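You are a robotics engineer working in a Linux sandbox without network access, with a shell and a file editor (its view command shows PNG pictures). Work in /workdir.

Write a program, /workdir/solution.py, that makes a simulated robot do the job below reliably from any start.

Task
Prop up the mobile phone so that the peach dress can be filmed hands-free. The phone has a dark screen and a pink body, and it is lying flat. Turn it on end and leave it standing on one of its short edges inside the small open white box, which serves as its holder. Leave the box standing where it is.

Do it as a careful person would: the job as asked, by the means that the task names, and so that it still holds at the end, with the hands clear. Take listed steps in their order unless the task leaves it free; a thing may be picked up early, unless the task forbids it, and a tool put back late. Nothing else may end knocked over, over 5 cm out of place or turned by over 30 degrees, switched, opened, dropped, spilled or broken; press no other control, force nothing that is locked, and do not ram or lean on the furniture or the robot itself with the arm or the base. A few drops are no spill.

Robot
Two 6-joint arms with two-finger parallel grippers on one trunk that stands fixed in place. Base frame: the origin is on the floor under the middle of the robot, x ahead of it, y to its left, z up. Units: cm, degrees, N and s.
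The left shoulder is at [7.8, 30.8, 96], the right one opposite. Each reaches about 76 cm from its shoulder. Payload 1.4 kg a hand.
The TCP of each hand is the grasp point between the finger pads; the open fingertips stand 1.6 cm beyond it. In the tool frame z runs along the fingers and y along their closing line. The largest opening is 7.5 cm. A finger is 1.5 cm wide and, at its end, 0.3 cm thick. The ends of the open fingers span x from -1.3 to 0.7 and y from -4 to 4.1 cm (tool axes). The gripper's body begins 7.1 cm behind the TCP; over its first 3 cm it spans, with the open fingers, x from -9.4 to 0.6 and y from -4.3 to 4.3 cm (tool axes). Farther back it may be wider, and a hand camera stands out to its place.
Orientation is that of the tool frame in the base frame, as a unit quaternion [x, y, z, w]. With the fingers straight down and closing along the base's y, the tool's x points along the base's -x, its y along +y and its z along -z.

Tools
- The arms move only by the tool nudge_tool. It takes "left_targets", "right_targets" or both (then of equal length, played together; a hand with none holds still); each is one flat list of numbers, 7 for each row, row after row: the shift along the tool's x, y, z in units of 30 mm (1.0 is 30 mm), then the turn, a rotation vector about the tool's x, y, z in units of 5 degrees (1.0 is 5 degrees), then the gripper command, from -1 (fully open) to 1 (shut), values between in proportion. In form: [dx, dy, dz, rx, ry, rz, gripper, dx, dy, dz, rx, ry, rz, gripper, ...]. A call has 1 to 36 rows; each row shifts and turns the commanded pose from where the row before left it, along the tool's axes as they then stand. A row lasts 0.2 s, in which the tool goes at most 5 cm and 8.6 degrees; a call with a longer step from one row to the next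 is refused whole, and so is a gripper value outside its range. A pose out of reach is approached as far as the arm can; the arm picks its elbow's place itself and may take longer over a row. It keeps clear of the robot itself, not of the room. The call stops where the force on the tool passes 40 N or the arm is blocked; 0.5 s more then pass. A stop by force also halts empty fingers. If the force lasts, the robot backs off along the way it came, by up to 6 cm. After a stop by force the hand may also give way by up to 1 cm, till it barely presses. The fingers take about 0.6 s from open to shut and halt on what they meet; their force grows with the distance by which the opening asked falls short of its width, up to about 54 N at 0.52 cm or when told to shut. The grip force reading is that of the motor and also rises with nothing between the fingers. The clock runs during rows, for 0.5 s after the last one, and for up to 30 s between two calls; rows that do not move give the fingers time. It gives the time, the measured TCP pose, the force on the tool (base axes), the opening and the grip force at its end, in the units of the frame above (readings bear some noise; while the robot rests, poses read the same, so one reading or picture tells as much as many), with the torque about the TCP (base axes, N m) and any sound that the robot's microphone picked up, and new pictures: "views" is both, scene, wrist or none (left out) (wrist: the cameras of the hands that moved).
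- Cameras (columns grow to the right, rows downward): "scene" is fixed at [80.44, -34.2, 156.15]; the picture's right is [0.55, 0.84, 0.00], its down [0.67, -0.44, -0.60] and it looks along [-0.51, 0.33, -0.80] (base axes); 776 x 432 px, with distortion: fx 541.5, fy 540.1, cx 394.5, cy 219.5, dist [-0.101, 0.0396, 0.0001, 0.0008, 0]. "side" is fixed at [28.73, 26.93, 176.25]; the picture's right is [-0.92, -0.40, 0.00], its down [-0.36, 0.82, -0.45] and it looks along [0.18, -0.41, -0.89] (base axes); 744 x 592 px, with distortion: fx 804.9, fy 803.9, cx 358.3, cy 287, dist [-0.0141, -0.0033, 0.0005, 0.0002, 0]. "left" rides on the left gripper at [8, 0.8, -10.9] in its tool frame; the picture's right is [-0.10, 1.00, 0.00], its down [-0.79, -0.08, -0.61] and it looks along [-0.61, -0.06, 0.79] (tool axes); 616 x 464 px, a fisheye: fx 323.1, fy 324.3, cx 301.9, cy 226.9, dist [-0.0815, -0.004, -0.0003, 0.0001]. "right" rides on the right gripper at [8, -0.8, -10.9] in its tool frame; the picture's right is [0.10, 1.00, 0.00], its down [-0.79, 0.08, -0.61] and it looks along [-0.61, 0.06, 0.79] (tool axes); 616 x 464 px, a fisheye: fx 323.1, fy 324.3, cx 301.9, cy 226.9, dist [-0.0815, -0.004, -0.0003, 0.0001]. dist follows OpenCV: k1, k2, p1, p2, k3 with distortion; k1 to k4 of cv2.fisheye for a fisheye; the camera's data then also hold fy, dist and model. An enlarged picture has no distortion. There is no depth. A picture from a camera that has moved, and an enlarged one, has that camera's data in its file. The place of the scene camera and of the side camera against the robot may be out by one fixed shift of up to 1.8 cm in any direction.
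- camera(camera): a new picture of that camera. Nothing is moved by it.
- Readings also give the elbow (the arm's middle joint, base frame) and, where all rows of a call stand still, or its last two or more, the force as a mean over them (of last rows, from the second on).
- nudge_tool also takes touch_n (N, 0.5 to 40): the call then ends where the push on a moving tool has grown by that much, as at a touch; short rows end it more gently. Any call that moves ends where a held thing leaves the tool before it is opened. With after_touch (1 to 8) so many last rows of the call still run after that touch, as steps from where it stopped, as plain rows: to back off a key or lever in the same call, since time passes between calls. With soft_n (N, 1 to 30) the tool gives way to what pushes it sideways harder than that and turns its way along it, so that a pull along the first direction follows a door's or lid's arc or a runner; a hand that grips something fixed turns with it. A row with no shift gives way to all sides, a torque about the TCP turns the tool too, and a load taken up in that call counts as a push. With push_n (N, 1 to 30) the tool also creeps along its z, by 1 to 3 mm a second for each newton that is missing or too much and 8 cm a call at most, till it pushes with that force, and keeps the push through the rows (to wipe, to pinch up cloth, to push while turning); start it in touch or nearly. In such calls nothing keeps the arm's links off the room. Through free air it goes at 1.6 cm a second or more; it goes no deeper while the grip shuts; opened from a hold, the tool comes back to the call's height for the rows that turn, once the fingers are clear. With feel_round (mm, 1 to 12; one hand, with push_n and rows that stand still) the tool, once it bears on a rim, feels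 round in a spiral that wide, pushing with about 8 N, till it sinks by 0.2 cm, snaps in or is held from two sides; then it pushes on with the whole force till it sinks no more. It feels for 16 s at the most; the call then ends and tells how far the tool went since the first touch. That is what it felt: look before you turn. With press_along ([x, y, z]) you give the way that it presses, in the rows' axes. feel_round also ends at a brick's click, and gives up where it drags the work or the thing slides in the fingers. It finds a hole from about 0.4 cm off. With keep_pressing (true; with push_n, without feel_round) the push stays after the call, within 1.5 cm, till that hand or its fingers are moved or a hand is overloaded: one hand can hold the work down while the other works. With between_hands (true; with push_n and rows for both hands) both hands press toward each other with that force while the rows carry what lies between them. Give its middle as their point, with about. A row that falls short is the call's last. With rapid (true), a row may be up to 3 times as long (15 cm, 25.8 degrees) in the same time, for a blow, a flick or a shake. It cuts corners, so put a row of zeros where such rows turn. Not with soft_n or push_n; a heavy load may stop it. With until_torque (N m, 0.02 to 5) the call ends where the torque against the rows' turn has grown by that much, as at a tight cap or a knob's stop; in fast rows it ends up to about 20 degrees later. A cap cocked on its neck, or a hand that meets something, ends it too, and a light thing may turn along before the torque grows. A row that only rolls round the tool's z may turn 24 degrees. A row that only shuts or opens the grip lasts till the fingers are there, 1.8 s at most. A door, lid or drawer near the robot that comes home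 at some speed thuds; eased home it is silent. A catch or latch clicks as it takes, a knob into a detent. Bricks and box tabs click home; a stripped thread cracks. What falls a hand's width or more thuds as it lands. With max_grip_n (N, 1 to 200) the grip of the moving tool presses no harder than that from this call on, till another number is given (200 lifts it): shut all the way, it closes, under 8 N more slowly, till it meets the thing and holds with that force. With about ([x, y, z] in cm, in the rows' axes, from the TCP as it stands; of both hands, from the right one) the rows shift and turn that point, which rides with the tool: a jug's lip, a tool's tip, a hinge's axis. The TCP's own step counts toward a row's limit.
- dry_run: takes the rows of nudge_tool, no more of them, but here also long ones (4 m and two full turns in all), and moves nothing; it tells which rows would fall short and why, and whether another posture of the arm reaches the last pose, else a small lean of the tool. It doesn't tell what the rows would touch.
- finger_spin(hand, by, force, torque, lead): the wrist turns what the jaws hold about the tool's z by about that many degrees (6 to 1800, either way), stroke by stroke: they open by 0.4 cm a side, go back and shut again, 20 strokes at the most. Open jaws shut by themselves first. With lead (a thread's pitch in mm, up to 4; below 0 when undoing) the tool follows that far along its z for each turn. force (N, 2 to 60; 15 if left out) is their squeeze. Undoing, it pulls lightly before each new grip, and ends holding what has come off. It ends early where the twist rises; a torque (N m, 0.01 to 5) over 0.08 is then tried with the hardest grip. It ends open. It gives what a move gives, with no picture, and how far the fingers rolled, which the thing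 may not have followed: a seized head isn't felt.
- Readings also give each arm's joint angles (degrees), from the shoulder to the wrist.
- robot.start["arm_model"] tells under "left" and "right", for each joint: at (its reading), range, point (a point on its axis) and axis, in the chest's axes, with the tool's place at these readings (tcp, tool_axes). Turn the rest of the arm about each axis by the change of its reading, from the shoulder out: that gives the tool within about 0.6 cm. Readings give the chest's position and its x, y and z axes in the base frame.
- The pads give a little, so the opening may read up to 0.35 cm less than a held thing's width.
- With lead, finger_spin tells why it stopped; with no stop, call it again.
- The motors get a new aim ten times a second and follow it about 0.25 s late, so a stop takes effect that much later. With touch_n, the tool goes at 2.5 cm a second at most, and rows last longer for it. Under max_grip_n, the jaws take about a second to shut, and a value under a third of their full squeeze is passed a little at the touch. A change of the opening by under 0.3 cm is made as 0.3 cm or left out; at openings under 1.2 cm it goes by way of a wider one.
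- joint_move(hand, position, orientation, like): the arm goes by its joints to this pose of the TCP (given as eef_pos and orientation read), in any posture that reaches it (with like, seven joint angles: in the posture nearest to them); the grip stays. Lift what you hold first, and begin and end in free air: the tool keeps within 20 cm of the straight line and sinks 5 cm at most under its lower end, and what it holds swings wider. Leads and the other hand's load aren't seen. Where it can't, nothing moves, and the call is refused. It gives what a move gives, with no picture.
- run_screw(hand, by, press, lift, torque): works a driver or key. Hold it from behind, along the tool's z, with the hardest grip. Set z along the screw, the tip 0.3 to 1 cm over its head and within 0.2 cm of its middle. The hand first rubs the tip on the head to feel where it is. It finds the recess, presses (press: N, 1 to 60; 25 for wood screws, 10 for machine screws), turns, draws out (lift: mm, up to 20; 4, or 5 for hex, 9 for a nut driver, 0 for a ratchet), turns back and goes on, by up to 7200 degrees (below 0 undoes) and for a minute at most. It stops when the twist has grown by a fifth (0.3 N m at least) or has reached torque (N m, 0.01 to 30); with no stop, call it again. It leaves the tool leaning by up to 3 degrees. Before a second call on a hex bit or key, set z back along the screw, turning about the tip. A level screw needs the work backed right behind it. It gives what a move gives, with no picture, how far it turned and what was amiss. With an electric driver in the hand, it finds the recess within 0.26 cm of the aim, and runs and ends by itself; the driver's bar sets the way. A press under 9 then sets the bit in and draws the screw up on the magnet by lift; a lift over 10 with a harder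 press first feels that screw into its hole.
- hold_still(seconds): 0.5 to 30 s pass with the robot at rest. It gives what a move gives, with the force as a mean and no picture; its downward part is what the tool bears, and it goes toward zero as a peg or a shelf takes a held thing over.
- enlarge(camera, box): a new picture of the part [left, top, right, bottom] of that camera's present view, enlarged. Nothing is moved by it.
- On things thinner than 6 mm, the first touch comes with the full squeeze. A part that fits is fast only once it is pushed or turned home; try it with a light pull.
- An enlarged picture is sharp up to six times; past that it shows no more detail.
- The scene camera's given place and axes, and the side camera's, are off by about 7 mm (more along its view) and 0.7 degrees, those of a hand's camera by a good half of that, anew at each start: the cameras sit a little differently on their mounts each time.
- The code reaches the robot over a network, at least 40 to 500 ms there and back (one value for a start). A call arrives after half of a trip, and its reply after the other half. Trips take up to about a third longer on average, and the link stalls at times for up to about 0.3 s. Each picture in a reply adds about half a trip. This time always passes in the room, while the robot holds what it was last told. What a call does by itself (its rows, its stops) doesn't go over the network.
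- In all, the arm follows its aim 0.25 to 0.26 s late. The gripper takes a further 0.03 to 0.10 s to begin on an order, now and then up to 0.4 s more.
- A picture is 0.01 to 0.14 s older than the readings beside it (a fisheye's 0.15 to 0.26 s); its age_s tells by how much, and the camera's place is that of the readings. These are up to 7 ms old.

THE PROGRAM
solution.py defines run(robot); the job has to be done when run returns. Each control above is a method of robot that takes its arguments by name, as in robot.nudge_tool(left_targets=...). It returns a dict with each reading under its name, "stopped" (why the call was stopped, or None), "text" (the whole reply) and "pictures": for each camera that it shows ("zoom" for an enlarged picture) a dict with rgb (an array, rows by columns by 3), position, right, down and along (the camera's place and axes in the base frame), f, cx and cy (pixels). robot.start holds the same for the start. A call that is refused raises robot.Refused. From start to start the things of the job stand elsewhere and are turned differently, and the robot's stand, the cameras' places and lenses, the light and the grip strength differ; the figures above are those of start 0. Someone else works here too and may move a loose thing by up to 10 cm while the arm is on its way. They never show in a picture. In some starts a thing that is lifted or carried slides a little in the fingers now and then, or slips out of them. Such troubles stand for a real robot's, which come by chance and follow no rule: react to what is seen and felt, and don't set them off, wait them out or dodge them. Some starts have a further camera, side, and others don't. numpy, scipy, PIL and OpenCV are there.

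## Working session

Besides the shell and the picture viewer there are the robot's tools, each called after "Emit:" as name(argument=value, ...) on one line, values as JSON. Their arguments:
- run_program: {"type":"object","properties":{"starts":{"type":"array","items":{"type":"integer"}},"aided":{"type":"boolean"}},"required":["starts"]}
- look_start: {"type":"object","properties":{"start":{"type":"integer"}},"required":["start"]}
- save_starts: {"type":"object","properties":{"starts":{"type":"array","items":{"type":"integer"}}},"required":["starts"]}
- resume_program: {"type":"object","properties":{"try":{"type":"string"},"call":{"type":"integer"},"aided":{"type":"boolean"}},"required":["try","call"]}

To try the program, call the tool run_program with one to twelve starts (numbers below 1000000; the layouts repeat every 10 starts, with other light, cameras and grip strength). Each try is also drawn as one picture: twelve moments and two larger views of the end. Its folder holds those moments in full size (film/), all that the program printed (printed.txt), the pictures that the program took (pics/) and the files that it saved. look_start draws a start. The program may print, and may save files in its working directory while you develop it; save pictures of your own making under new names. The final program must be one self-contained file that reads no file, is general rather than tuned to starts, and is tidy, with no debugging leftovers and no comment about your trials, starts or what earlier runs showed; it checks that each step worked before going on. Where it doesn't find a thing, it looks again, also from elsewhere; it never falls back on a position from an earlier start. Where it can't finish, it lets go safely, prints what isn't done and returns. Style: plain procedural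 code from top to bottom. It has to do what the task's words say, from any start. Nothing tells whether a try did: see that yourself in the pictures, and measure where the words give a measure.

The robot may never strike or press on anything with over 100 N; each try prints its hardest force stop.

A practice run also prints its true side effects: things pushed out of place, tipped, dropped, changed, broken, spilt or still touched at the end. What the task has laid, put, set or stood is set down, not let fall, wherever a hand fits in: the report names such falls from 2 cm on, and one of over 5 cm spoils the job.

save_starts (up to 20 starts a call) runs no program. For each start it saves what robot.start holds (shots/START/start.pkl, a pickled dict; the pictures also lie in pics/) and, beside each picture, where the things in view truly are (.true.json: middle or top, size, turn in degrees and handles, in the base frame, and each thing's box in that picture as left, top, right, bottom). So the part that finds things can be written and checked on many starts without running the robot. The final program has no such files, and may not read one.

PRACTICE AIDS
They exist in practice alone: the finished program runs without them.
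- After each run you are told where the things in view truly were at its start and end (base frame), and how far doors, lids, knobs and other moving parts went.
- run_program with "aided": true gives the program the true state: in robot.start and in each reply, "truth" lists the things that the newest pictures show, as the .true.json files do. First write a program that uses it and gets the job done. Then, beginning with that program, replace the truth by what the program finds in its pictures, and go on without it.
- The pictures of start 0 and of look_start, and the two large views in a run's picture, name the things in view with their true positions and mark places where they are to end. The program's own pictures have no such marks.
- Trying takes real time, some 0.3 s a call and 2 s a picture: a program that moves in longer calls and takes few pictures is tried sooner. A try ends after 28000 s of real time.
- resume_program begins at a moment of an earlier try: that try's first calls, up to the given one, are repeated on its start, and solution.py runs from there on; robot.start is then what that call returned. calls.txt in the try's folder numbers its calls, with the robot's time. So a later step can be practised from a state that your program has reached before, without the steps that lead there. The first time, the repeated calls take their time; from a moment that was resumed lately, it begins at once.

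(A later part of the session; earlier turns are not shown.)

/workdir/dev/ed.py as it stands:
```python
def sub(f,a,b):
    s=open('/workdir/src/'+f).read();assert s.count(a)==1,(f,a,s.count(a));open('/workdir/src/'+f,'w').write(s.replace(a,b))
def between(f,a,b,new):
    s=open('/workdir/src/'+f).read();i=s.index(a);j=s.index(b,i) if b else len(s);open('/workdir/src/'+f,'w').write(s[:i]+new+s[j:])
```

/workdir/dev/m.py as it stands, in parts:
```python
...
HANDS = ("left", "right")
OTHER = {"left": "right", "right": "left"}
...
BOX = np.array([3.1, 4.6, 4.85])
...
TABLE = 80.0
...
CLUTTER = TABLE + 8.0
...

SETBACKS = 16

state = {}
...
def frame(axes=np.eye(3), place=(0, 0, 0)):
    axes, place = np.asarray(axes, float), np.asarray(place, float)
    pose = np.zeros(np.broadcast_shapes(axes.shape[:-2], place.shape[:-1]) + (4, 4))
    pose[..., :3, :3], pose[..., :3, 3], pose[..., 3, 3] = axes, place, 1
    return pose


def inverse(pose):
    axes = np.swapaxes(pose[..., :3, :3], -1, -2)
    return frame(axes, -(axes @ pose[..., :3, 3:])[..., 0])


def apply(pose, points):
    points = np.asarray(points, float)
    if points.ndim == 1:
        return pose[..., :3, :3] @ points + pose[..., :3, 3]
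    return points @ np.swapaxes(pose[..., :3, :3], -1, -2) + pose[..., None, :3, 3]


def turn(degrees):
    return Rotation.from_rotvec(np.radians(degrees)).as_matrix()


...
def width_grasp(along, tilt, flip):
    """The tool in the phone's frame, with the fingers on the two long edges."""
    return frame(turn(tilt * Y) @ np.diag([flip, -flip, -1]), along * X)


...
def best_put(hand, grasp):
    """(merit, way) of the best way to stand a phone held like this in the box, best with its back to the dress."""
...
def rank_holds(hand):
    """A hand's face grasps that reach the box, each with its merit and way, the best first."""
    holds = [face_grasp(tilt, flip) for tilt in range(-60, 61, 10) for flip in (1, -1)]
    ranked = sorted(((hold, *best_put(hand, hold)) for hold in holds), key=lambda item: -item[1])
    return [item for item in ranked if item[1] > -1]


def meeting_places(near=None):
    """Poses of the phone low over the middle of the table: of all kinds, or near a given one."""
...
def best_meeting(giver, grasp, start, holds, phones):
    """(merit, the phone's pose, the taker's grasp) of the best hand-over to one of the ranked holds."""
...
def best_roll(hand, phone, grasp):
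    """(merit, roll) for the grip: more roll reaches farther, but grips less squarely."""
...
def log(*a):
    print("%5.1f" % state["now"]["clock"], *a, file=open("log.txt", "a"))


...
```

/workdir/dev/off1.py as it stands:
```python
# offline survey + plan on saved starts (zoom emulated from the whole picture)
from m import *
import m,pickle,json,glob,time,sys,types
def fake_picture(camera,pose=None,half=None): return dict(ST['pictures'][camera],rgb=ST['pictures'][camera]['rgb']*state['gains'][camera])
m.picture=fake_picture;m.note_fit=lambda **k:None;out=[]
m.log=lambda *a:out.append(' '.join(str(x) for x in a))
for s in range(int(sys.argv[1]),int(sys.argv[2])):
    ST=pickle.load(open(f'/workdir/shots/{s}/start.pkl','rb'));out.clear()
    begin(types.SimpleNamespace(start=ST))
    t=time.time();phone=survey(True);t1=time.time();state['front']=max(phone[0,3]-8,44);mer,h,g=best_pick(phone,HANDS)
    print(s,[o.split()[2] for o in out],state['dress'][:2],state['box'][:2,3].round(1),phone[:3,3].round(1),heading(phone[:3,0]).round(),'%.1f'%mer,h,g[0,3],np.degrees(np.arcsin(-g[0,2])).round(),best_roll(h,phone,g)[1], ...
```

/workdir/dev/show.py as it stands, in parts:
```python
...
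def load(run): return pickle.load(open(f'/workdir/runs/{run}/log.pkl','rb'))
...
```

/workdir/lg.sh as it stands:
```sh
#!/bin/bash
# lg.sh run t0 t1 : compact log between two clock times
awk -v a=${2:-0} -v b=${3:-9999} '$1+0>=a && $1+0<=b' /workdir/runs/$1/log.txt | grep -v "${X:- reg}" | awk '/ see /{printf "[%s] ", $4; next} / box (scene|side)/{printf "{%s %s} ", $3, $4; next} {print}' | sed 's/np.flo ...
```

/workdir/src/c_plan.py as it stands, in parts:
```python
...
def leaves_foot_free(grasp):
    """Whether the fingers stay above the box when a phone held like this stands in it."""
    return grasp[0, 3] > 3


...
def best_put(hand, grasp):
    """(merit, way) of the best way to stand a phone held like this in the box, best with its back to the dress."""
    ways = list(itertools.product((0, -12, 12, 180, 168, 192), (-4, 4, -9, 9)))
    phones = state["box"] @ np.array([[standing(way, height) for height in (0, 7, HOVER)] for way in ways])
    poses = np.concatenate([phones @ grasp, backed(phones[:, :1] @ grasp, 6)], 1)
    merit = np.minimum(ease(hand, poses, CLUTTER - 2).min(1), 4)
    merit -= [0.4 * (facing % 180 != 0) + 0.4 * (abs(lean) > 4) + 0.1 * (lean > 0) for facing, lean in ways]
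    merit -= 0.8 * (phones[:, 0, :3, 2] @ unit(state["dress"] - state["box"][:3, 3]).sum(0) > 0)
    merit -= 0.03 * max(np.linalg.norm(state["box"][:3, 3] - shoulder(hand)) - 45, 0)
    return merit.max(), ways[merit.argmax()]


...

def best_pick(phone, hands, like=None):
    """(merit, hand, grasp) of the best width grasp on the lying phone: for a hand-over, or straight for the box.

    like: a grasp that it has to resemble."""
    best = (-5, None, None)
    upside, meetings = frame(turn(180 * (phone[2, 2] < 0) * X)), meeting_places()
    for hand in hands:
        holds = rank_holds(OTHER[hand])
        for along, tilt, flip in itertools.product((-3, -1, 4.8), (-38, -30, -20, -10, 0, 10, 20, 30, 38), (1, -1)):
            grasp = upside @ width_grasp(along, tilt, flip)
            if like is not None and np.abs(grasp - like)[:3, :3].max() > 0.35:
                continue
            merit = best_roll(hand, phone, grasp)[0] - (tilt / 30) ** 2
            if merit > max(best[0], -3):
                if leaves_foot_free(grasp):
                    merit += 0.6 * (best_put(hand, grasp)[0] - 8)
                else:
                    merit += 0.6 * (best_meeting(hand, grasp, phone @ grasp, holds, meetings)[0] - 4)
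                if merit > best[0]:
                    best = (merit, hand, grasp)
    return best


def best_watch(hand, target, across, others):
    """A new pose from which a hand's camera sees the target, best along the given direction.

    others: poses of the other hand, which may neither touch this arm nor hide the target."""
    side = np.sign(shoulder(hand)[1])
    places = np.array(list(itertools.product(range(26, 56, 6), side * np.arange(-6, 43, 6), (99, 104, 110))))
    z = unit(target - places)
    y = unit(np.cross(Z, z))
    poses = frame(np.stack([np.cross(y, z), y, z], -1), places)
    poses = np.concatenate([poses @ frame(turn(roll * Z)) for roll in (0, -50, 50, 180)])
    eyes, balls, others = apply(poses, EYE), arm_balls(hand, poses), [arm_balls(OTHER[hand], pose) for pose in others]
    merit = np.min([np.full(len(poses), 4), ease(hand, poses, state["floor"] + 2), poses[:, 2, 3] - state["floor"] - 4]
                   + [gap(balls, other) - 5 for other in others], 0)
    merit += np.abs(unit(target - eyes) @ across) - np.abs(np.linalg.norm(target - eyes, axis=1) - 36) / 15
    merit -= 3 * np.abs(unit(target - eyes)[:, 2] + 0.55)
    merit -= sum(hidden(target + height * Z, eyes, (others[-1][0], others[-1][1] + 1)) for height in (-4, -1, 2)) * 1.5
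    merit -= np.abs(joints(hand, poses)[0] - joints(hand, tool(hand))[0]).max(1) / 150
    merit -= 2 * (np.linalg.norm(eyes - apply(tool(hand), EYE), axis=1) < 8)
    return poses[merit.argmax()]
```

```bash
cd /workdir/dev && cat > far2.py <<'E'
from m import *
import m,sys
m.log=lambda *a:None
for dx,dy,bx,by,yaw in ((5,5,57.5,-4,26),(5,5,59.4,-5.5,9),(5,5,57.7,-3.9,9),(5,5,59.7,-6.1,4),(5,5,49.8,-4.8,30),(5,0,50.3,-9.9,112),(5,0,50.6,-10.1,165),(5,0,59.7,-16.9,14),(5,5,60,-2,30),(5,5,60,-2,45),(5,5,60,-2,60),(0,5,55,-2,30)):
    box=frame(turn(yaw*Z),[bx,by,TABLE+BOX[2]]);phone=frame(turn(90*Z),[54+dx,6+dy,84.6])
    state.update(box=box,front=max(phone[0,3]-8,44),raised=True,dress=np.array([[80,40,80.]]),floor=CLUTTER)
    meet=meeting_places();h='left';holds=rank_holds('right');out=[]
    for along in (-3,-1,1):
        for tilt in (20,30,38,46):
            g=width_grasp(along,tilt,1);r,roll=best_roll(h,phone,g)
            if r>-3:
                s=best_meeting(h,g,phone@g,holds,meet)[0];out.append((round(r-(tilt/30)**2+0.6*(s-4),1),along,tilt,round(r,1),round(s,1)))
    d=max((round(best_put('left',width_grasp(4.8,t,f))[0],1),t,f) for t in (-20,-10,0,10,20,30) for f in (1,-1))
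    print(dx,dy,bx,by,yaw,'holds',len(holds),'%.1f'%(holds[0][1] if holds else -99),'lholds %.1f'%([x[1] for x in rank_holds('left')]+[-99])[0],[tuple(float(v) for v in o) for o in sorted(out)[::-1][:2]],'direct',d)
E
python3 far2.py
```

```text
5 5 57.5 -4 26 holds 0 -99.0 lholds 2.8 [(-inf, 1.0, 46.0, 2.2, -inf), (-inf, 1.0, 38.0, 2.2, -inf)] direct (np.float64(-0.7), 30, -1)
5 5 59.4 -5.5 9 holds 3 0.3 lholds -0.4 [(-3.1, -1.0, 30.0, 1.7, -2.4), (-3.3, -3.0, 38.0, 2.0, -2.2)] direct (np.float64(0.8), 30, -1)
5 5 57.7 -3.9 9 holds 7 0.6 lholds 2.3 [(-2.9, -1.0, 38.0, 2.2, -1.8), (-2.9, -1.0, 30.0, 1.7, -2.0)] direct (np.float64(1.0), 30, -1)
5 5 59.7 -6.1 4 holds 3 -0.2 lholds -99.0 [(-4.2, -1.0, 30.0, 1.7, -4.1), (-4.3, 1.0, 30.0, 2.0, -4.8)] direct (np.float64(1.0), 30, -1)
5 5 49.8 -4.8 30 holds 0 -99.0 lholds 3.5 [(-inf, 1.0, 46.0, 2.2, -inf), (-inf, 1.0, 38.0, 2.2, -inf)] direct (np.float64(0.8), 20, -1)
5 0 50.3 -9.9 112 holds 8 3.9 lholds 1.3 [(-2.3, -1.0, 46.0, 2.2, 0.4), (-2.4, 1.0, 38.0, 2.0, -0.6)] direct (np.float64(2.3), 30, -1)
5 0 50.6 -10.1 165 holds 18 3.7 lholds 1.1 [(-2.0, 1.0, 38.0, 2.0, 0.1), (-2.3, -1.0, 46.0, 2.2, 0.3)] direct (np.float64(2.9), 30, -1)
5 0 59.7 -16.9 14 holds 0 -99.0 lholds -99.0 [(-inf, 1.0, 46.0, 2.2, -inf), (-inf, 1.0, 38.0, 2.0, -inf)] direct (np.float64(-4.2), 10, -1)
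5 5 60 -2 30 holds 0 -99.0 lholds 2.7 [(-inf, 1.0, 46.0, 2.2, -inf), (-inf, 1.0, 38.0, 2.2, -inf)] direct (np.float64(-1.3), 30, -1)
5 5 60 -2 45 holds 1 -0.8 lholds 3.2 [(-3.7, -1.0, 30.0, 1.7, -3.3), (-3.9, -3.0, 38.0, 2.0, -3.1)] direct (np.float64(-3.6), 10, -1)
5 5 60 -2 60 holds 3 1.9 lholds 3.3 [(-2.8, 1.0, 30.0, 2.0, -2.3), (-2.8, 1.0, 20.0, 0.6, -1.0)] direct (np.float64(-19.9), 10, 1)
0 5 55 -2 30 holds 0 -99.0 lholds 3.4 [(-inf, 1.0, 46.0, 2.5, -inf), (-inf, 1.0, 38.0, 2.5, -inf)] direct (np.float64(0.7), 20, -1)
```

```bash
cd /workdir/dev && python3 - <<'E'
from ed import *
sub('c_plan.py','''    ways = list(itertools.product((0, -12, 12, 180, 168, 192), (-4, 4, -9, 9)))
''','''    ways = list(itertools.product(FACINGS, LEANS))
''')
sub('c_plan.py','''    merit -= [0.4 * (facing % 180 != 0) + 0.4 * (abs(lean) > 4) + 0.1 * (lean > 0) for facing, lean in ways]
''','''    merit -= [0.4 * (facing % 180 != 0) + (lean ** 2 - 16) / 160 + 0.1 * (lean > 0) for facing, lean in ways]
''')
between('c_plan.py','def best_pick','def best_watch','''def best_pick(phone, hands, like=None):
    """(merit, hand, grasp) of the best width grasp on the lying phone: for a hand-over, or straight for the box.

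    like: a grasp that it has to resemble."""
    best = (-np.inf, None, None)
    upside, meetings = frame(turn(180 * (phone[2, 2] < 0) * X)), meeting_places()
    for hand in hands:
        holds = rank_holds(OTHER[hand])
        for tilt, along, flip in itertools.product(TILTS, ALONGS, (1, -1)):
            grasp = upside @ width_grasp(along, tilt, flip)
            if like is not None and np.abs(grasp - like)[:3, :3].max() > 0.35:
                continue
            grip = best_roll(hand, phone, grasp)[0]
            merit = grip - (tilt / 30) ** 2
            if grip > -2 and merit > best[0]:
                if leaves_foot_free(grasp):
                    onward = best_put(hand, grasp)[0] - 4
                else:
                    onward = best_meeting(hand, grasp, phone @ grasp, holds, meetings)[0]
                merit += 0.6 * (onward - 4)
                if onward > -5 and merit > best[0]:
                    best = (merit, hand, grasp)
    return best


''')
sub('a_geometry.py','''SETBACKS = 16
''','''# What the planner chooses from: where along the phone and how tilted to grip it, and how to stand it in the box.
ALONGS = (-3, -1, 1, 4.8)
TILTS = (0, -10, 10, -20, 20, -30, 30, -38, 38, -46, 46)
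FACINGS = (0, -12, 12, 180, 168, 192)
LEANS = (-4, 4, -9, 9, -15, 15)

SETBACKS = 16
''')
E
cd .. && ./build.sh && cd dev && sed -i "s/state\['dress'\]\[:2\]/len(state['dress'])/" off1.py && python3 off1.py 0 10 | cut -c1-200
cat > sweep.py <<'E'
from m import *
import m,sys
m.log=lambda *a:None
r=np.random.default_rng(int(sys.argv[1]))
for i in range(int(sys.argv[2])):
    dx,dy=r.choice([-5,0,5]),r.choice([-5,0,5])
    while True:
        b=np.array([r.uniform(44,56)+dx,r.uniform(-28,-6)+dy]);yaw=r.uniform(-30,30)+90*r.integers(2)
        box=frame(turn(yaw*Z),[*b,TABLE+BOX[2]]);phone=frame(turn(90*Z),[54+dx,6+dy,84.6])
        pts=apply(inverse(box),apply(phone,np.array([[-8,y,0] for y in np.linspace(-3.65,3.65,7)])))
        if np.linalg.norm(np.maximum(np.abs(pts[:,:2])-BOX[:2],0),axis=1).min()>1.0:break
    state.update(box=box,front=max(phone[0,3]-8,44),raised=True,dress=np.array([[80+dx,40+dy,80.]]),floor=CLUTTER)
    mer,h,g=best_pick(phone,HANDS)
    if h is None: print('NONE',dx,dy,b.round(1),round(yaw));continue
    if leaves_foot_free(g): mm,pu=9,best_put(h,g)
    else:
        holds=rank_holds(OTHER[h]);mm,me,hold=best_meeting(h,g,phone@g,holds,meeting_places());pu=best_put(OTHER[h],hold)
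    print('%.1f'%mer,dx,dy,'%.1f,%.1f'%tuple(b),round(yaw),h,g[0,3],np.degrees(np.arcsin(-g[0,2])).round(),g[1,1].round(),'roll %.1f %d'%best_roll(h,phone,g),'meet %.1f'%mm,'put %.1f'%pu[0],*pu[1],flush=True)
E
(OMP_NUM_THREADS=1 python3 sweep.py 1 150 > /tmp/sw1.txt &  OMP_NUM_THREADS=1 python3 sweep.py 2 150 > /tmp/sw2.txt; wait); cat /tmp/sw1.txt /tmp/sw2.txt | sort -n | head -12; grep -h NONE /tmp/sw?.txt;  cat /tmp/sw?.txt | awk '{print $2,$3,$6,$7,$8,$9}' | sort | uniq -c;  cat /tmp/sw?.txt | awk '{print $NF}' | sort | uniq -c
```

```text
1142 /workdir/final.py
0 ['0.71', '0.57', '0.39', '0.40'] 544 [ 45.3 -25. ] [54.6  6.6 84.6] 90.0 -0.2 left 1.0 20.0 12 3.2 1.9
1 ['0.69', '0.72', '0.46', '0.49'] 603 [ 40.2 -20.5] [48.5  1.6 84.6] 90.0 0.9 left 1.0 10.0 8 3.3 1.2
2 ['0.66', '0.35', '0.44', '0.47'] 343 [ 44.1 -18.5] [52.4  5.4 84.6] 90.0 0.7 left 1.0 20.0 8 3.3 0.8
3 ['0.74', '0.72', '0.46', '0.43'] 289 [53.3 -8.9] [55.2 11.3 84.6] 90.0 0.5 left 1.0 20.0 8 3.2 0.8
4 ['0.69', '0.27', '0.33'] 258 [54.9 -5.7] [59.6 11.2 84.6] 90.0 -2.1 left -1.0 38.0 15 3.1 0.7
5 ['0.74', '0.72', '0.39', '0.37'] 354 [47.6 -3.8] [54.1 10.1 84.6] 91.0 0.2 left -1.0 10.0 12 3.1 0.6
6 ['0.68', '0.67', '0.39', '0.41'] 775 [ 48.8 -29.7] [53.9  1.7 84.6] 90.0 0.2 left 1.0 20.0 15 3.2 1.2
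7 ['0.60', '0.42', '0.41'] 607 [ 51.8 -19.7] [51.8  5.2 84.6] 90.0 0.6 left 1.0 20.0 8 3.3 0.8
8 ['0.69', '0.73', '0.41', '0.41'] 678 [ 46.9 -21.4] [54.6  6.9 84.6] 91.0 0.0 left 1.0 20.0 12 3.3 1.7
9 ['0.66', '0.78', '0.44', '0.48'] 466 [ 46.8 -15.9] [47.9  1.7 84.6] 90.0 0.8 left 1.0 10.0 8 3.3 0.8
-5.2 5 -5 60.3,-30.6 -4 left 1.0 46.0 -1.0 roll 1.4 15 meet -3.0 put 0.3 -12 -15
-4.5 5 -5 59.0,-31.8 -7 left 1.0 46.0 -1.0 roll 1.4 15 meet -2.0 put 1.2 -12 -15
-4.4 5 -5 59.4,-23.9 17 left 1.0 46.0 -1.0 roll 1.4 15 meet -1.7 put 1.9 192 15
-4.4 5 0 58.9,-10.1 25 left -1.0 38.0 -1.0 roll 1.1 15 meet -2.5 put -0.4 192 15
-4.2 5 -5 54.4,-30.1 -6 left 1.0 46.0 -1.0 roll 1.4 15 meet -1.4 put 1.9 -12 -9
-4.1 5 -5 51.0,-26.2 2 left 1.0 46.0 -1.0 roll 1.4 15 meet -1.3 put 2.1 192 15
-4.1 5 -5 60.5,-28.9 -15 left 1.0 46.0 -1.0 roll 1.4 15 meet -1.3 put 2.0 -12 -9
-4.0 5 -5 53.7,-17.0 6 left 1.0 46.0 -1.0 roll 1.4 15 meet -1.1 put 2.2 -12 -9
-3.9 5 -5 58.7,-30.6 12 left 1.0 46.0 -1.0 roll 1.4 15 meet -0.9 put 2.8 192 9
-3.9 5 -5 59.2,-17.3 -18 left 1.0 46.0 -1.0 roll 1.4 15 meet -0.9 put 3.1 -12 -4
-3.8 5 -5 58.0,-23.3 -17 left 1.0 46.0 -1.0 roll 1.4 15 meet -0.7 put 2.5 0 -9
-3.8 5 -5 59.2,-17.7 -15 left 1.0 46.0 -1.0 roll 1.4 15 meet -0.8 put 3.1 -12 -4
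     12 -5 -5 left 1.0 10.0 -1.0
      8 -5 -5 left 1.0 20.0 -1.0
      8 -5 -5 right -3.0 -10.0 1.0
     28 -5 0 left 1.0 -0.0 -1.0
      4 -5 0 left 1.0 10.0 -1.0
      1 -5 0 right -3.0 -20.0 1.0
      9 -5 5 left -1.0 -0.0 -1.0
      6 -5 5 left -3.0 -0.0 -1.0
     18 -5 5 left 1.0 -0.0 -1.0
      6 -5 5 left 1.0 10.0 -1.0
     11 0 -5 left -1.0 30.0 -1.0
     18 0 -5 left 1.0 20.0 -1.0
      2 0 -5 right -1.0 -30.0 1.0
      7 0 0 left 1.0 10.0 -1.0
     23 0 0 left 1.0 20.0 -1.0
     12 0 5 left 1.0 10.0 -1.0
     13 0 5 left 1.0 20.0 -1.0
     39 5 -5 left 1.0 46.0 -1.0
      2 5 -5 left 4.8 38.0 1.0
      2 5 -5 right -3.0 -46.0 1.0
      1 5 0 left -1.0 38.0 -1.0
     20 5 0 left -1.0 46.0 -1.0
     14 5 0 left 1.0 38.0 -1.0
     20 5 5 left -1.0 30.0 -1.0
     15 5 5 left 1.0 30.0 -1.0
      1 5 5 left 4.8 30.0 1.0
      9 -15
    174 -4
     25 -9
     15 15
     59 4
     18 9
```

```bash
cd /workdir/dev && python3 - <<'E'
from ed import *
sub('c_plan.py','''            merit = grip - (tilt / 30) ** 2
''','''            merit = grip - (tilt / 30) ** 2 - 0.7 * (along > 0)
''')
E
cd .. && ./build.sh && cd dev && python3 off1.py 0 10 | cut -d']' -f4- ; cd ..; cat > force.sh <<'E'
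#!/bin/bash
# force.sh 'python lines' : debug build with overrides
cd /workdir; ./build.sh >/dev/null; (cat dev/m.py; echo; echo "$1") > solution.py; python3 -m py_compile solution.py
E
chmod +x force.sh; ./force.sh 'TILTS=(46,-46); ALONGS=(1,); LEANS=(-15,15)'; tail -3 solution.py
```

```text
1142 /workdir/final.py
 90.0 -0.2 left -1.0 20.0 12 3.6 1.7
 90.0 0.7 left -1.0 10.0 12 3.6 1.6
 90.0 0.6 left -1.0 20.0 8 3.6 0.8
 90.0 0.1 left -1.0 10.0 12 3.6 0.9
 90.0 -2.1 left -1.0 38.0 15 3.4 0.8
 91.0 0.2 left -1.0 10.0 12 3.7 0.6
 90.0 -0.1 left -1.0 30.0 12 3.7 1.4
 90.0 0.5 left -1.0 20.0 8 3.4 0.9
 91.0 0.0 left -1.0 20.0 12 3.7 1.6
 90.0 0.7 left -1.0 20.0 8 3.7 0.8
    _pickle.dump(_LOG, open("log.pkl", "wb"))

TILTS=(46,-46); ALONGS=(1,); LEANS=(-15,15)
```

Emit:
run_program(starts=[4,6,0,14,16,13], aided=true)

```text
start 4: the program ran to its end; ended at 142 s after 90 calls; force stops 0; side effects: none; picture: runs/022_start4/film.png
truly, at the start (base frame, cm): phone middle [59.0, 11.0, 84.6], turned -90.0 degrees; small gift box top [52.8, -6.4, 80.3], turned 109.0 degrees; small gift box middle [52.8, -6.4, 84.8], turned 109.0 degrees; record key middle [59.0, 5.2, 85.2], slid to -0.0 (shut 0.0, open 0.2); glasses case lid middle [59.0, 11.0, 83.5], turned to -0.0 degrees (shut 0.0, open 105.0); glasses case middle [59.0, 11.0, 81.0], turned -90.0 degrees; tape dispenser middle [57.0, -36.0, 83.6], turned -90.0 degrees
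truly, at the end (base frame, cm): phone middle [53.7, -7.7, 87.6], turned 108.0 degrees; small gift box top [52.8, -6.4, 80.3], turned 109.0 degrees; tape dispenser middle [57.0, -36.0, 83.6], turned -90.0 degrees; small gift box middle [52.8, -6.4, 84.8], turned 109.0 degrees; record key middle [53.0, -5.4, 82.3], slid to -0.0 (shut 0.0, open 0.2)
truly, parts that move: record key slides from 0 (shut) to 2 (open) mm: -0 at the start, -0 to -0 on the way, -0 at the end; glasses case lid turns from 0 (shut) to 105 (open) degrees: -0 at the start, -0 to -0 on the way, -0 at the end; second bench drawer slides from 0 (shut) to 340 (open) mm: 0 at the start, 0 to 0 on the way, 0 at the end; third bench drawer slides from 0 (shut) to 340 (open) mm: -0 at the start, -0 to -0 on the way, -0 at the end
The phone stands in the box.

start 6: the program ran to its end; ended at 146 s after 93 calls; force stops 0; side effects: none; picture: runs/022_start6/film.png
truly, at the start (base frame, cm): phone middle [54.0, 1.0, 84.6], turned -90.0 degrees; small gift box top [49.1, -30.4, 80.3], turned 26.0 degrees; small gift box middle [49.1, -30.4, 84.8], turned 26.0 degrees; record key middle [54.0, -4.8, 85.2], slid to -0.0 (shut 0.0, open 0.2); tape dispenser middle [52.0, -46.0, 83.6], turned -90.0 degrees; glasses case lid middle [54.0, 1.0, 83.5], turned to -0.0 degrees (shut 0.0, open 105.0); glasses case middle [54.0, 1.0, 81.0], turned -90.0 degrees; polish dauber middle [72.0, -23.0, 83.7], turned -90.0 degrees; third bench drawer middle [60.8, -16.3, 67.3], slid to -0.0 (shut 0.0, open 34.0); second bench drawer middle [60.8, 34.2, 67.3], slid to 0.0 (shut 0.0, open 34.0)
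truly, at the end (base frame, cm): phone middle [47.9, -31.1, 87.5], turned 27.0 degrees; small gift box top [49.1, -30.4, 80.3], turned 27.0 degrees; small gift box middle [49.1, -30.4, 84.8], turned 27.0 degrees; tape dispenser middle [52.0, -46.0, 83.6], turned -90.0 degrees
truly, parts that move: record key slides from 0 (shut) to 2 (open) mm: -0 at the start, -0 to -0 on the way, -0 at the end; glasses case lid turns from 0 (shut) to 105 (open) degrees: -0 at the start, -0 to -0 on the way, -0 at the end; third bench drawer slides from 0 (shut) to 340 (open) mm: -0 at the start, -0 to -0 on the way, -0 at the end; second bench drawer slides from 0 (shut) to 340 (open) mm: 0 at the start, 0 to 0 on the way, 0 at the end
The phone stands in the box.

start 0: the program ran to its end; ended at 768 s after 502 calls; force stops 0; side effects: spectacle case was pushed out of place; picture: runs/022_start0/film.png
truly, at the start (base frame, cm): phone middle [54.0, 6.0, 84.6], turned -90.0 degrees; small gift box top [44.9, -25.6, 80.3], turned -177.0 degrees; small gift box middle [44.9, -25.6, 84.8], turned -177.0 degrees; record key middle [54.0, 0.2, 85.2], slid to -0.0 (shut 0.0, open 0.2); tape dispenser middle [52.0, -41.0, 83.6], turned -90.0 degrees; glasses case lid middle [54.0, 6.0, 83.5], turned to -0.0 degrees (shut 0.0, open 105.0); glasses case middle [54.0, 6.0, 81.0], turned -90.0 degrees
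truly, at the end (base frame, cm): phone middle [43.9, -25.5, 87.2], turned 3.0 degrees; small gift box top [44.9, -25.6, 80.3], turned -177.0 degrees; small gift box middle [44.9, -25.6, 84.8], turned -177.0 degrees; record key middle [45.9, -25.4, 81.8], slid to -0.0 (shut 0.0, open 0.2); tape dispenser middle [52.0, -41.0, 83.6], turned -90.0 degrees
truly, parts that move: record key slides from 0 (shut) to 2 (open) mm: -0 at the start, -0 to -0 on the way, -0 at the end; glasses case lid turns from 0 (shut) to 105 (open) degrees: -0 at the start, -0 to -0 on the way, -0 at the end; second bench drawer slides from 0 (shut) to 340 (open) mm: 0 at the start, 0 to 0 on the way, 0 at the end; third bench drawer slides from 0 (shut) to 340 (open) mm: -0 at the start, -0 to -0 on the way, -0 at the end
failed at 73
failed at 152
failed at 226
failed at 304
failed at 383
failed at 459
failed at 537
failed at 616
The phone stands in the box.

start 14: the program ran to its end; ended at 133 s after 85 calls; force stops 0; side effects: none; picture: runs/022_start14/film.png
truly, at the start (base frame, cm): phone middle [59.0, 11.0, 84.6], turned -90.0 degrees; small gift box top [52.8, -6.4, 80.3], turned 109.0 degrees; small gift box middle [52.8, -6.4, 84.8], turned 109.0 degrees; glasses case lid middle [59.0, 11.0, 83.5], turned to -0.0 degrees (shut 0.0, open 105.0); record key middle [59.0, 5.2, 85.2], slid to -0.0 (shut 0.0, open 0.2); glasses case middle [59.0, 11.0, 81.0], turned -90.0 degrees; tape dispenser middle [57.0, -36.0, 83.6], turned -90.0 degrees
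truly, at the end (base frame, cm): phone middle [53.7, -7.1, 87.2], turned 109.0 degrees; tape dispenser middle [57.0, -36.0, 83.6], turned -90.0 degrees; small gift box middle [52.8, -6.4, 84.8], turned 109.0 degrees
truly, parts that move: glasses case lid turns from 0 (shut) to 105 (open) degrees: -0 at the start, -0 to -0 on the way, -0 at the end; record key slides from 0 (shut) to 2 (open) mm: -0 at the start, -0 to -0 on the way, -0 at the end; second bench drawer slides from 0 (shut) to 340 (open) mm: 0 at the start, 0 to 0 on the way, 0 at the end; third bench drawer slides from 0 (shut) to 340 (open) mm: -0 at the start, -0 to -0 on the way, -0 at the end
The phone stands in the box.

start 16: the program ran to its end; ended at 136 s after 98 calls; force stops 0; side effects: none; picture: runs/022_start16/film.png
truly, at the start (base frame, cm): phone middle [54.0, 1.0, 84.6], turned -90.0 degrees; small gift box top [49.1, -30.4, 80.3], turned 26.0 degrees; small gift box middle [49.1, -30.4, 84.8], turned 26.0 degrees; record key middle [54.0, -4.8, 85.2], slid to -0.0 (shut 0.0, open 0.2); tape dispenser middle [52.0, -46.0, 83.6], turned -90.0 degrees; glasses case lid middle [54.0, 1.0, 83.5], turned to -0.0 degrees (shut 0.0, open 105.0); glasses case middle [54.0, 1.0, 81.0], turned -90.0 degrees; polish dauber middle [72.0, -23.0, 83.7], turned -90.0 degrees; second bench drawer middle [60.8, 34.2, 67.3], slid to 0.0 (shut 0.0, open 34.0)
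truly, at the end (base frame, cm): phone middle [48.1, -31.4, 87.4], turned 26.0 degrees; small gift box top [49.1, -30.4, 80.3], turned 26.0 degrees; small gift box middle [49.1, -30.4, 84.8], turned 26.0 degrees; tape dispenser middle [52.0, -46.0, 83.6], turned -90.0 degrees
truly, parts that move: record key slides from 0 (shut) to 2 (open) mm: -0 at the start, -0 to -0 on the way, -0 at the end; glasses case lid turns from 0 (shut) to 105 (open) degrees: -0 at the start, -0 to -0 on the way, -0 at the end; second bench drawer slides from 0 (shut) to 340 (open) mm: 0 at the start, 0 to 0 on the way, 0 at the end; third bench drawer slides from 0 (shut) to 340 (open) mm: -0 at the start, -0 to -0 on the way, -0 at the end
The phone stands in the box.

start 13: the program ran to its end; ended at 190 s after 114 calls; force stops 0; side effects: none; picture: runs/022_start13/film.png
truly, at the start (base frame, cm): phone middle [54.0, 11.0, 84.6], turned -90.0 degrees; small gift box top [52.6, -9.2, 80.3], turned -81.0 degrees; glasses case lid middle [54.0, 11.0, 83.5], turned to -0.0 degrees (shut 0.0, open 105.0); record key middle [54.0, 5.2, 85.2], slid to -0.0 (shut 0.0, open 0.2); glasses case middle [54.0, 11.0, 81.0], turned -90.0 degrees; small gift box middle [52.6, -9.2, 84.8], turned -81.0 degrees; tape dispenser middle [52.0, -36.0, 83.6], turned -90.0 degrees
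truly, at the end (base frame, cm): phone middle [53.2, -10.1, 87.2], turned 99.0 degrees; tape dispenser middle [52.0, -36.0, 83.6], turned -90.0 degrees; glasses case lid middle [54.0, 11.0, 83.5], turned to -0.0 degrees (shut 0.0, open 105.0); small gift box middle [52.6, -9.2, 84.8], turned -81.0 degrees; glasses case middle [54.0, 11.0, 81.0], turned -90.0 degrees
truly, parts that move: glasses case lid turns from 0 (shut) to 105 (open) degrees: -0 at the start, -0 to -0 on the way, -0 at the end; record key slides from 0 (shut) to 2 (open) mm: -0 at the start, -0 to -0 on the way, -0 at the end; second bench drawer slides from 0 (shut) to 340 (open) mm: 0 at the start, 0 to 0 on the way, 0 at the end; third bench drawer slides from 0 (shut) to 340 (open) mm: -0 at the start, -0 to -0 on the way, -0 at the end
failed at 82
The phone stands in the box.
```

```bash
cd /workdir && X=' reg\|still' W=140 ./lg.sh 022_start0 0 160; echo ......; grep "FAILED\|stopped\|meeting\|lay down\|TRUE glasses" runs/022_start0/log.txt | cut -c1-150 | tail -32; echo; X=' reg\|still\|tips' W=140 ./lg.sh 022_start13 35 100
```

```text
 0.0 TRUE phone [54.0, 6.0, 84.6] -90.0 0
 0.0 TRUE small gift box [44.9, -25.6, 84.8] -177.0 0
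 0.0 TRUE glasses case [54.0, 6.0, 81.0] -90.0 0
{scene 0.79} {side 0.58} 0.0 phone scene 0.54 [54.08 6.9 83.99] [ 0.02 -0.01 1. ] 90.0 [0.74 0.01]
 0.0 phone side 0.63 [54.99 6.42 83.98] [-0.01 -0. 1. ] 90.0 [0.4 0.03]
 0.0 plan -3.8 left [1. 0. 0.] [ 0.69 0. -0.72]
 0.0 travel right -0.1 0 0 13
 9.6 travel left -0.1 3 0 27
 15.8 mount left 0.83 [ 0.55 0.1 -0.89] [-0.06 -0.14 0.04]
[0.39] 15.8 plan [1. 0. 0.] [ 0.69 0. -0.72]
 15.8 roll ((2.466666666666667), np.int64(8))
 15.8 tips [2.02 3.16 4.99] along -11.60 spare 34 [0.5, 0.9, 2.4]
[0.41] 20.0 tips [1.67 1.52 3.94] along 0.25 spare 47 [1.4, 1.0, 1.8]
[0.29] 22.8 tips [ 1.61 -2.01 0.18] along 0.33 spare 47 [-3.2, 0.6, 0.7]
[0.31] 24.9 tips [ 0.01 -1.54 0.73] along 0.61 spare 47 [-5.5, 0.7, 0.4]
[0.52] 27.1 tips [-0.22 -2.07 0.1 ] along -0.09 spare 45 [-4.6, 0.8, 1.3]
[0.38] 31.2 plan [1. 0. 0.] [ 0.69 0. -0.72]
 31.2 roll ((2.466666666666667), np.int64(8))
 31.2 tips [2.43 2.24 4.63] along -9.65 spare 32 [4.6, -0.3, -0.2]
[0.46] 35.0 tips [1.32 2.43 4.82] along -0.31 spare 44 [1.0, 1.7, 1.6]
[0.40] 36.9 tips [1.15 0.98 3.31] along 0.00 spare 44 [-2.4, 0.9, 1.6]
[0.30] 39.5 tips [ 0.79 -1.54 0.78] along 0.16 spare 44 [1.4, -0.3, 1.2]
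[0.30] 41.5 tips [ 0.14 -1.89 0.46] along 0.40 spare 44 [-6.0, 1.3, -0.3]
 43.1 TRUE phone [54.4, 6.2, 84.6] -92.0 0
[0.30] 43.1 tips [-0.02 -1.81 0.49] along 0.43 spare 44 [-6.8, 1.5, -0.6]
[0.29] 45.3 tips [ 0.21 -2.78 -0.56] along 0.46 spare 43 [-5.5, 0.4, 1.8]
 48.1 TRUE glasses case [54.4, 6.0, 81.0] -90.0 0
[0.55] 48.1 tips [-0.1 -1.92 -0.83] along 0.09 spare 33 [-7.6, 0.7, 0.1]
[0.37] 52.2 plan [1. 0. 0.] [ 0.69 0. -0.72]
 52.2 roll ((2.466666666666667), np.int64(8))
 52.2 tips [2.55 2.41 4.64] along -9.92 spare 29 [4.8, -1.6, -0.4]
[0.45] 56.0 tips [1.16 2.62 5.14] along -0.40 spare 43 [1.4, 1.1, 1.3]
[0.41] 58.0 tips [1.08 1.08 3.43] along -0.00 spare 43 [-0.4, 1.7, 1.8]
[0.31] 60.6 tips [ 0.91 -1.64 0.64] along 0.13 spare 43 [0.2, 0.9, 1.2]
[0.30] 62.6 tips [ 0.12 -1.94 0.34] along 0.37 spare 43 [-5.9, 0.9, -0.1]
[0.30] 64.2 tips [-0.01 -1.84 0.37] along 0.39 spare 43 [-6.2, 0.7, 0.4]
 66.2 TRUE phone [54.8, 6.3, 84.6] -92.0 0
[0.30] 66.2 tips [ 0.21 -2.7 -0.51] along 0.47 spare 42 [-5.4, 0.5, 1.1]
 68.9 TRUE glasses case [54.8, 5.9, 81.0] -90.0 0
[0.54] 68.9 tips [-0.14 -1.8 -0.68] along 0.16 spare 31 [-6.7, 1.0, -0.6]
 73.1 FAILED the phone could not be picked up
 73.1 travel left 0.0 0 0 29
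 79.8 TRUE phone [55.2, 6.4, 84.6] -93.0 0
{scene 0.81} {side 0.77} 79.8 phone scene 0.54 [55.26 7.33 84. ] [ 0.02 -0.01 1. ] 86.0 [0.73 0.01]
 79.8 phone side 0.62 [56.12 6.87 84.1 ] [-0.01 -0. 1. ] 86.0 [0.46 0.03]
 79.8 plan -3.8 left [1. 0. 0.] [ 0.69 0. -0.72]
 86.0 travel left 0.0 0 0 28
 92.5 mount left 0.83 [-0. 0. -0.01] [-0. -0.09 -0.01]
[0.38] 92.5 plan [1. 0. 0.] [ 0.69 0. -0.72]
 92.5 roll ((2.466666666666667), np.int64(8))
 92.5 tips [2.83 3.07 4.88] along -11.86 spare 28 [-3.2, 0.5, 1.1]
[0.44] 96.7 tips [1.19 1.77 4.2 ] along 0.40 spare 41 [0.8, 1.6, 1.6]
[0.29] 99.5 tips [ 1.22 -1.91 0.33] along 0.21 spare 41 [-0.8, 0.2, 2.1]
[0.30] 101.5 tips [ 0.05 -1.74 0.53] along 0.47 spare 41 [-6.4, 0.8, 0.2]
103.7 TRUE glasses case [55.3, 5.9, 81.0] -90.0 0
[0.27] 103.7 tips [ 0.24 -2.72 -0.5 ] along 0.45 spare 40 [-5.9, 0.1, 1.7]
106.7 TRUE phone [55.6, 6.4, 84.6] -94.0 0
[0.55] 106.7 tips [-0.08 -1.96 -0.86] along -0.01 spare 27 [-7.1, 0.1, 1.3]
[0.37] 110.8 plan [1. 0. 0.] [ 0.69 0. -0.72]
110.8 roll ((2.466666666666667), np.int64(8))
110.8 tips [2.66 2.19 4.36] along -9.56 spare 26 [4.6, 0.4, -0.8]
[0.47] 114.4 tips [1.16 2.61 5.12] along -0.30 spare 40 [-1.0, 1.3, 1.5]
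[0.44] 116.4 tips [0.88 1.13 3.5 ] along 0.03 spare 40 [0.9, -0.2, 1.1]
[0.31] 119.0 tips [ 0.89 -1.59 0.72] along 0.09 spare 40 [0.3, 0.5, 1.9]
[0.30] 121.0 tips [ 0.14 -1.89 0.41] along 0.27 spare 40 [-5.2, 0.7, 0.1]
[0.30] 122.6 tips [-0.02 -1.89 0.35] along 0.31 spare 40 [-5.7, 2.0, 0.0]
[0.27] 124.6 tips [ 0.24 -2.76 -0.55] along 0.42 spare 39 [-7.1, 1.0, 1.1]
127.6 TRUE glasses case [55.7, 5.9, 81.0] -90.0 0
[0.55] 127.6 tips [-0.09 -1.84 -0.75] along 0.06 spare 26 [-7.0, 1.0, -0.8]
131.8 TRUE phone [56.0, 6.6, 84.6] -95.0 0
[0.37] 131.8 plan [1. 0. 0.] [ 0.69 0. -0.72]
131.8 roll ((2.466666666666667), np.int64(8))
131.8 tips [2.62 2.25 4.46] along -9.85 spare 25 [4.2, -0.8, 0.2]
[0.46] 135.6 tips [1.2 2.36 4.89] along -0.39 spare 39 [4.0, 0.5, 0.5]
[0.44] 137.6 tips [1.01 1.26 3.58] along 0.00 spare 39 [-1.0, 0.8, 1.9]
[0.31] 140.2 tips [ 0.79 -1.41 0.93] along 0.08 spare 39 [-0.3, 0.6, 1.0]
[0.30] 142.2 tips [ 0.03 -1.79 0.56] along 0.25 spare 39 [-5.1, -0.1, 0.5]
[0.28] 144.4 tips [ 0.23 -2.89 -0.64] along 0.42 spare 38 [-7.2, 0.6, 1.3]
[0.54] 147.6 tips [-0.1 -1.9 -0.82] along -0.04 spare 22 [-7.2, 1.4, 0.0]
151.8 FAILED the phone could not be picked up
151.8 travel left 0.0 0 0 29
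{scene 0.81} {side 0.77} 158.5 phone scene 0.53 [56.14 7.54 83.98] [ 0.02 -0.01 1. ] 86.0 [0.63 0.01]
158.5 phone side 0.62 [57.01 7.09 84.11] [-0.01 -0. 1. ] 86.0 [0.4 0.02]
158.5 plan -3.8 left [1. 0. 0.] [ 0.69 0. -0.72]
......
  0.0       TRUE glasses case [54.0, 6.0, 81.0] -90.0 0
 48.1       TRUE glasses case [54.4, 6.0, 81.0] -90.0 0
 68.9       TRUE glasses case [54.8, 5.9, 81.0] -90.0 0
 73.1 FAILED the phone could not be picked up
103.7       TRUE glasses case [55.3, 5.9, 81.0] -90.0 0
127.6       TRUE glasses case [55.7, 5.9, 81.0] -90.0 0
151.8 FAILED the phone could not be picked up
182.6       TRUE glasses case [56.2, 5.7, 81.0] -90.0 0
225.7 FAILED the phone could not be picked up
256.3       TRUE glasses case [56.6, 5.7, 81.0] -90.0 0
304.2 FAILED the phone could not be picked up
335.2       TRUE glasses case [57.1, 5.6, 81.0] -90.0 0
375.2       TRUE glasses case [57.6, 5.5, 81.0] -90.0 0
382.7 FAILED the phone could not be picked up
459.0 FAILED the phone could not be picked up
490.2       TRUE glasses case [58.1, 5.4, 81.0] -91.0 0
537.1 FAILED the phone could not be picked up
568.7       TRUE glasses case [58.6, 5.3, 81.0] -92.0 0
616.1 FAILED the phone could not be picked up
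647.6       TRUE glasses case [59.0, 5.2, 81.0] -93.0 0
673.4       TRUE glasses case [59.5, 5.2, 81.0] -94.0 0
673.4 meeting -2.8 [57.58  5.67 98.17] -50.0 1.0
751.6 stopped right , approached as far as the arm can: row 13 (row 13: joint 4 at its end (1 is at the shoulder); short by 0.8 cm and 0.0 degrees)

 36.3 shut 7.31
 39.5 TRUE phone [53.5, 11.2, 88.7] -90.0 3
{scene 0.81} {side 0.75} [0.33] 39.5 meeting -1.8 [46.39 6.57 92.88] 60.0 -1.0
 39.5 travel left -0.5 10 0 18
 49.0 TRUE phone [46.5, 7.8, 92.5] -29.0 20
[0.58] 49.0 peeks [(1.0, 20, 0), (0.9, 20, 20), (0.6, 28, 20)]
 49.0 travel right -0.1 0 0 31
 56.8 mount right 0.70 [ 0.3 0.05 -0.26] [ 0.16 -0. -0.09]
[0.25] [0.22] [0.59] 65.5 peeks [(1.2, 20, 0), (0.9, 20, 20), (0.6, 28, 20)]
 65.5 travel right -0.1 3 0 11
 69.3 mount right 0.70 [ 0. -0. -0.01] [-0.07 -0. 0.07]
[0.23] [0.22] [0.58] 78.0 peeks [(1.1, 20, 0), (0.8, 20, 20), (0.6, 28, 20)]
 78.0 travel right -0.4 3 0 13
 82.1 mount right 0.52 [-0.01 -0. 0. ] [ 0.03 0.05 -0.01]
[0.18] 82.1 FAILED the phone could not be passed to the other hand
 82.1 travel right 0.0 0 0 35
{scene 0.81} {side 0.75} [0.59] 91.3 meeting -1.8 [52.58 9.05 93.14] 60.0 -1.0
 91.3 travel left -0.3 6 0 6
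 98.6 TRUE phone [52.5, 8.8, 94.6] -25.0 10
[0.58] 98.6 peeks [(0.9, 20, 0), (0.7, 20, 20), (0.5, 28, 20)]
 98.6 travel right -0.1 0 0 34
```

```bash
cd /workdir/dev && python3 - <<'E'
import pickle
L=pickle.load(open('/workdir/runs/022_start0/log.pkl','rb'))
for e in L[:28]:
    t={x['name']:x for x in e['truth'] or [] if 'centre' in x and len(x.get('size',[]))==3}
    print(e['n'],e['cam'],round(e['clock'],1),t.get('phone',{}).get('centre'),t.get('phone',{}).get('tilt'),end=' | ')
E
python3 show.py 3 480 022_start0:10,11,12,18,19,20
```

```text
0 scene 0.0 [54.0, 6.0, 84.6] 0 | 1 side 0.0 [54.0, 6.0, 84.6] 0 | 2 scene 0.0 [54.0, 6.0, 84.6] 0 | 3 side 0.0 [54.0, 6.0, 84.6] 0 | 4 scene 0.0 [54.0, 6.0, 84.6] 0 | 5 side 0.0 [54.0, 6.0, 84.6] 0 | 6 left 15.8 [54.0, 6.0, 84.6] 0 | 7 left 15.8 [54.0, 6.0, 84.6] 0 | 8 left 20.0 [54.0, 6.0, 84.6] 0 | 9 left 22.8 [54.0, 6.0, 84.6] 0 | 10 left 24.9 [54.0, 6.0, 84.6] 0 | 11 left 27.1 [54.1, 6.0, 84.6] 0 | 12 left 31.2 [54.3, 6.2, 84.6] 0 | 13 left 35.0 [54.3, 6.2, 84.6] 0 | 14 left 36.9 [54.3, 6.2, 84.6] 0 | 15 left 39.5 [54.3, 6.2, 84.6] 0 | 16 left 41.5 [54.3, 6.2, 84.6] 0 | 17 left 43.1 [54.4, 6.2, 84.6] 0 | 18 left 45.3 [54.5, 6.1, 84.6] 0 | 19 left 48.1 [54.7, 6.2, 84.6] 0 | 20 left 52.2 [54.7, 6.3, 84.6] 0 | 21 left 56.0 [54.7, 6.3, 84.6] 0 | 22 left 58.0 [54.7, 6.3, 84.6] 0 | 23 left 60.6 [54.7, 6.3, 84.6] 0 | 24 left 62.6 [54.7, 6.3, 84.6] 0 | 25 left 64.2 [54.7, 6.3, 84.6] 0 | 26 left 66.2 [54.8, 6.3, 84.6] 0 | 27 left 68.9 [55.0, 6.3, 84.6] 0 | 
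```

View /workdir/v.png

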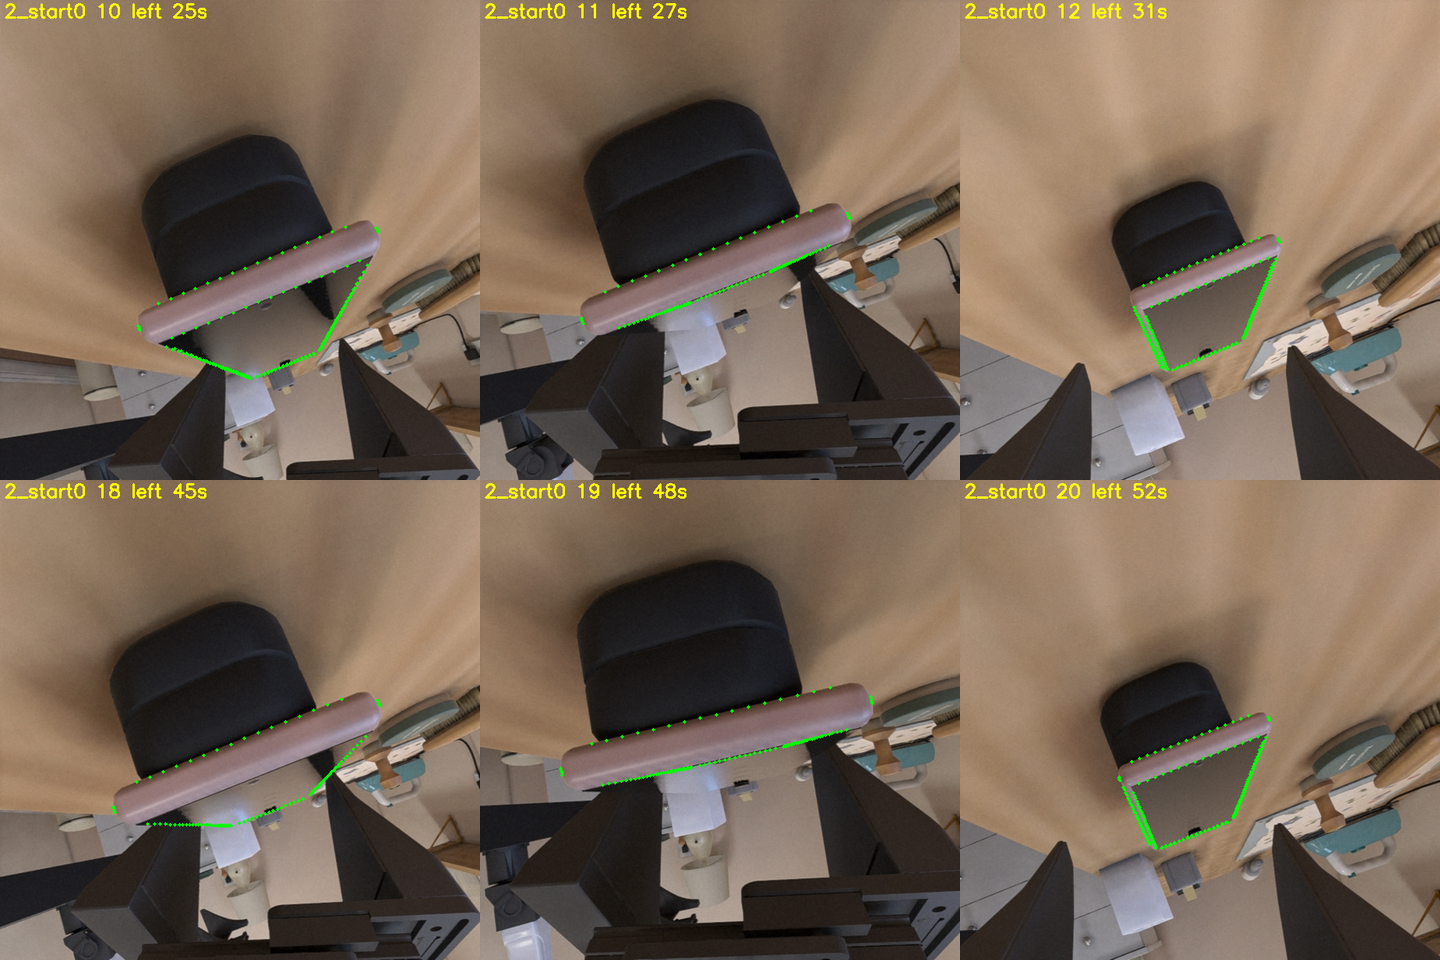

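```bash
cd /workdir/dev && python3 - <<'E'
import glob,re,numpy as np
np.set_printoptions(precision=2,suppress=True)
R=[]
for f in sorted(glob.glob('/workdir/runs/017*/log.txt')+glob.glob('/workdir/runs/021*/log.txt')):
    L=open(f).read().split('\n')
    for a,b,c in zip(L,L[1:],L[2:]):
        if ' see ' in b and ' tips' in c and 'roll' not in a:
            v=[float(x) for x in re.findall(r'-?\d+\.\d*',b.split('see')[1])]
            R.append(v)
R=np.array(R);print(len(R));print(R.std(0));print(np.percentile(np.abs(R),[50,90,99,100],axis=0))
E
```

```text
166
[0.07 0.26 0.16 0.16 0.26 0.75 0.38]
[[0.48 0.09 0.06 0.04 0.11 0.12 0.13]
 [0.52 0.36 0.26 0.23 0.36 0.33 0.57]
 [0.54 0.93 0.54 0.73 0.92 0.63 1.45]
 [0.55 1.74 0.58 0.8  1.07 9.34 2.46]]
```

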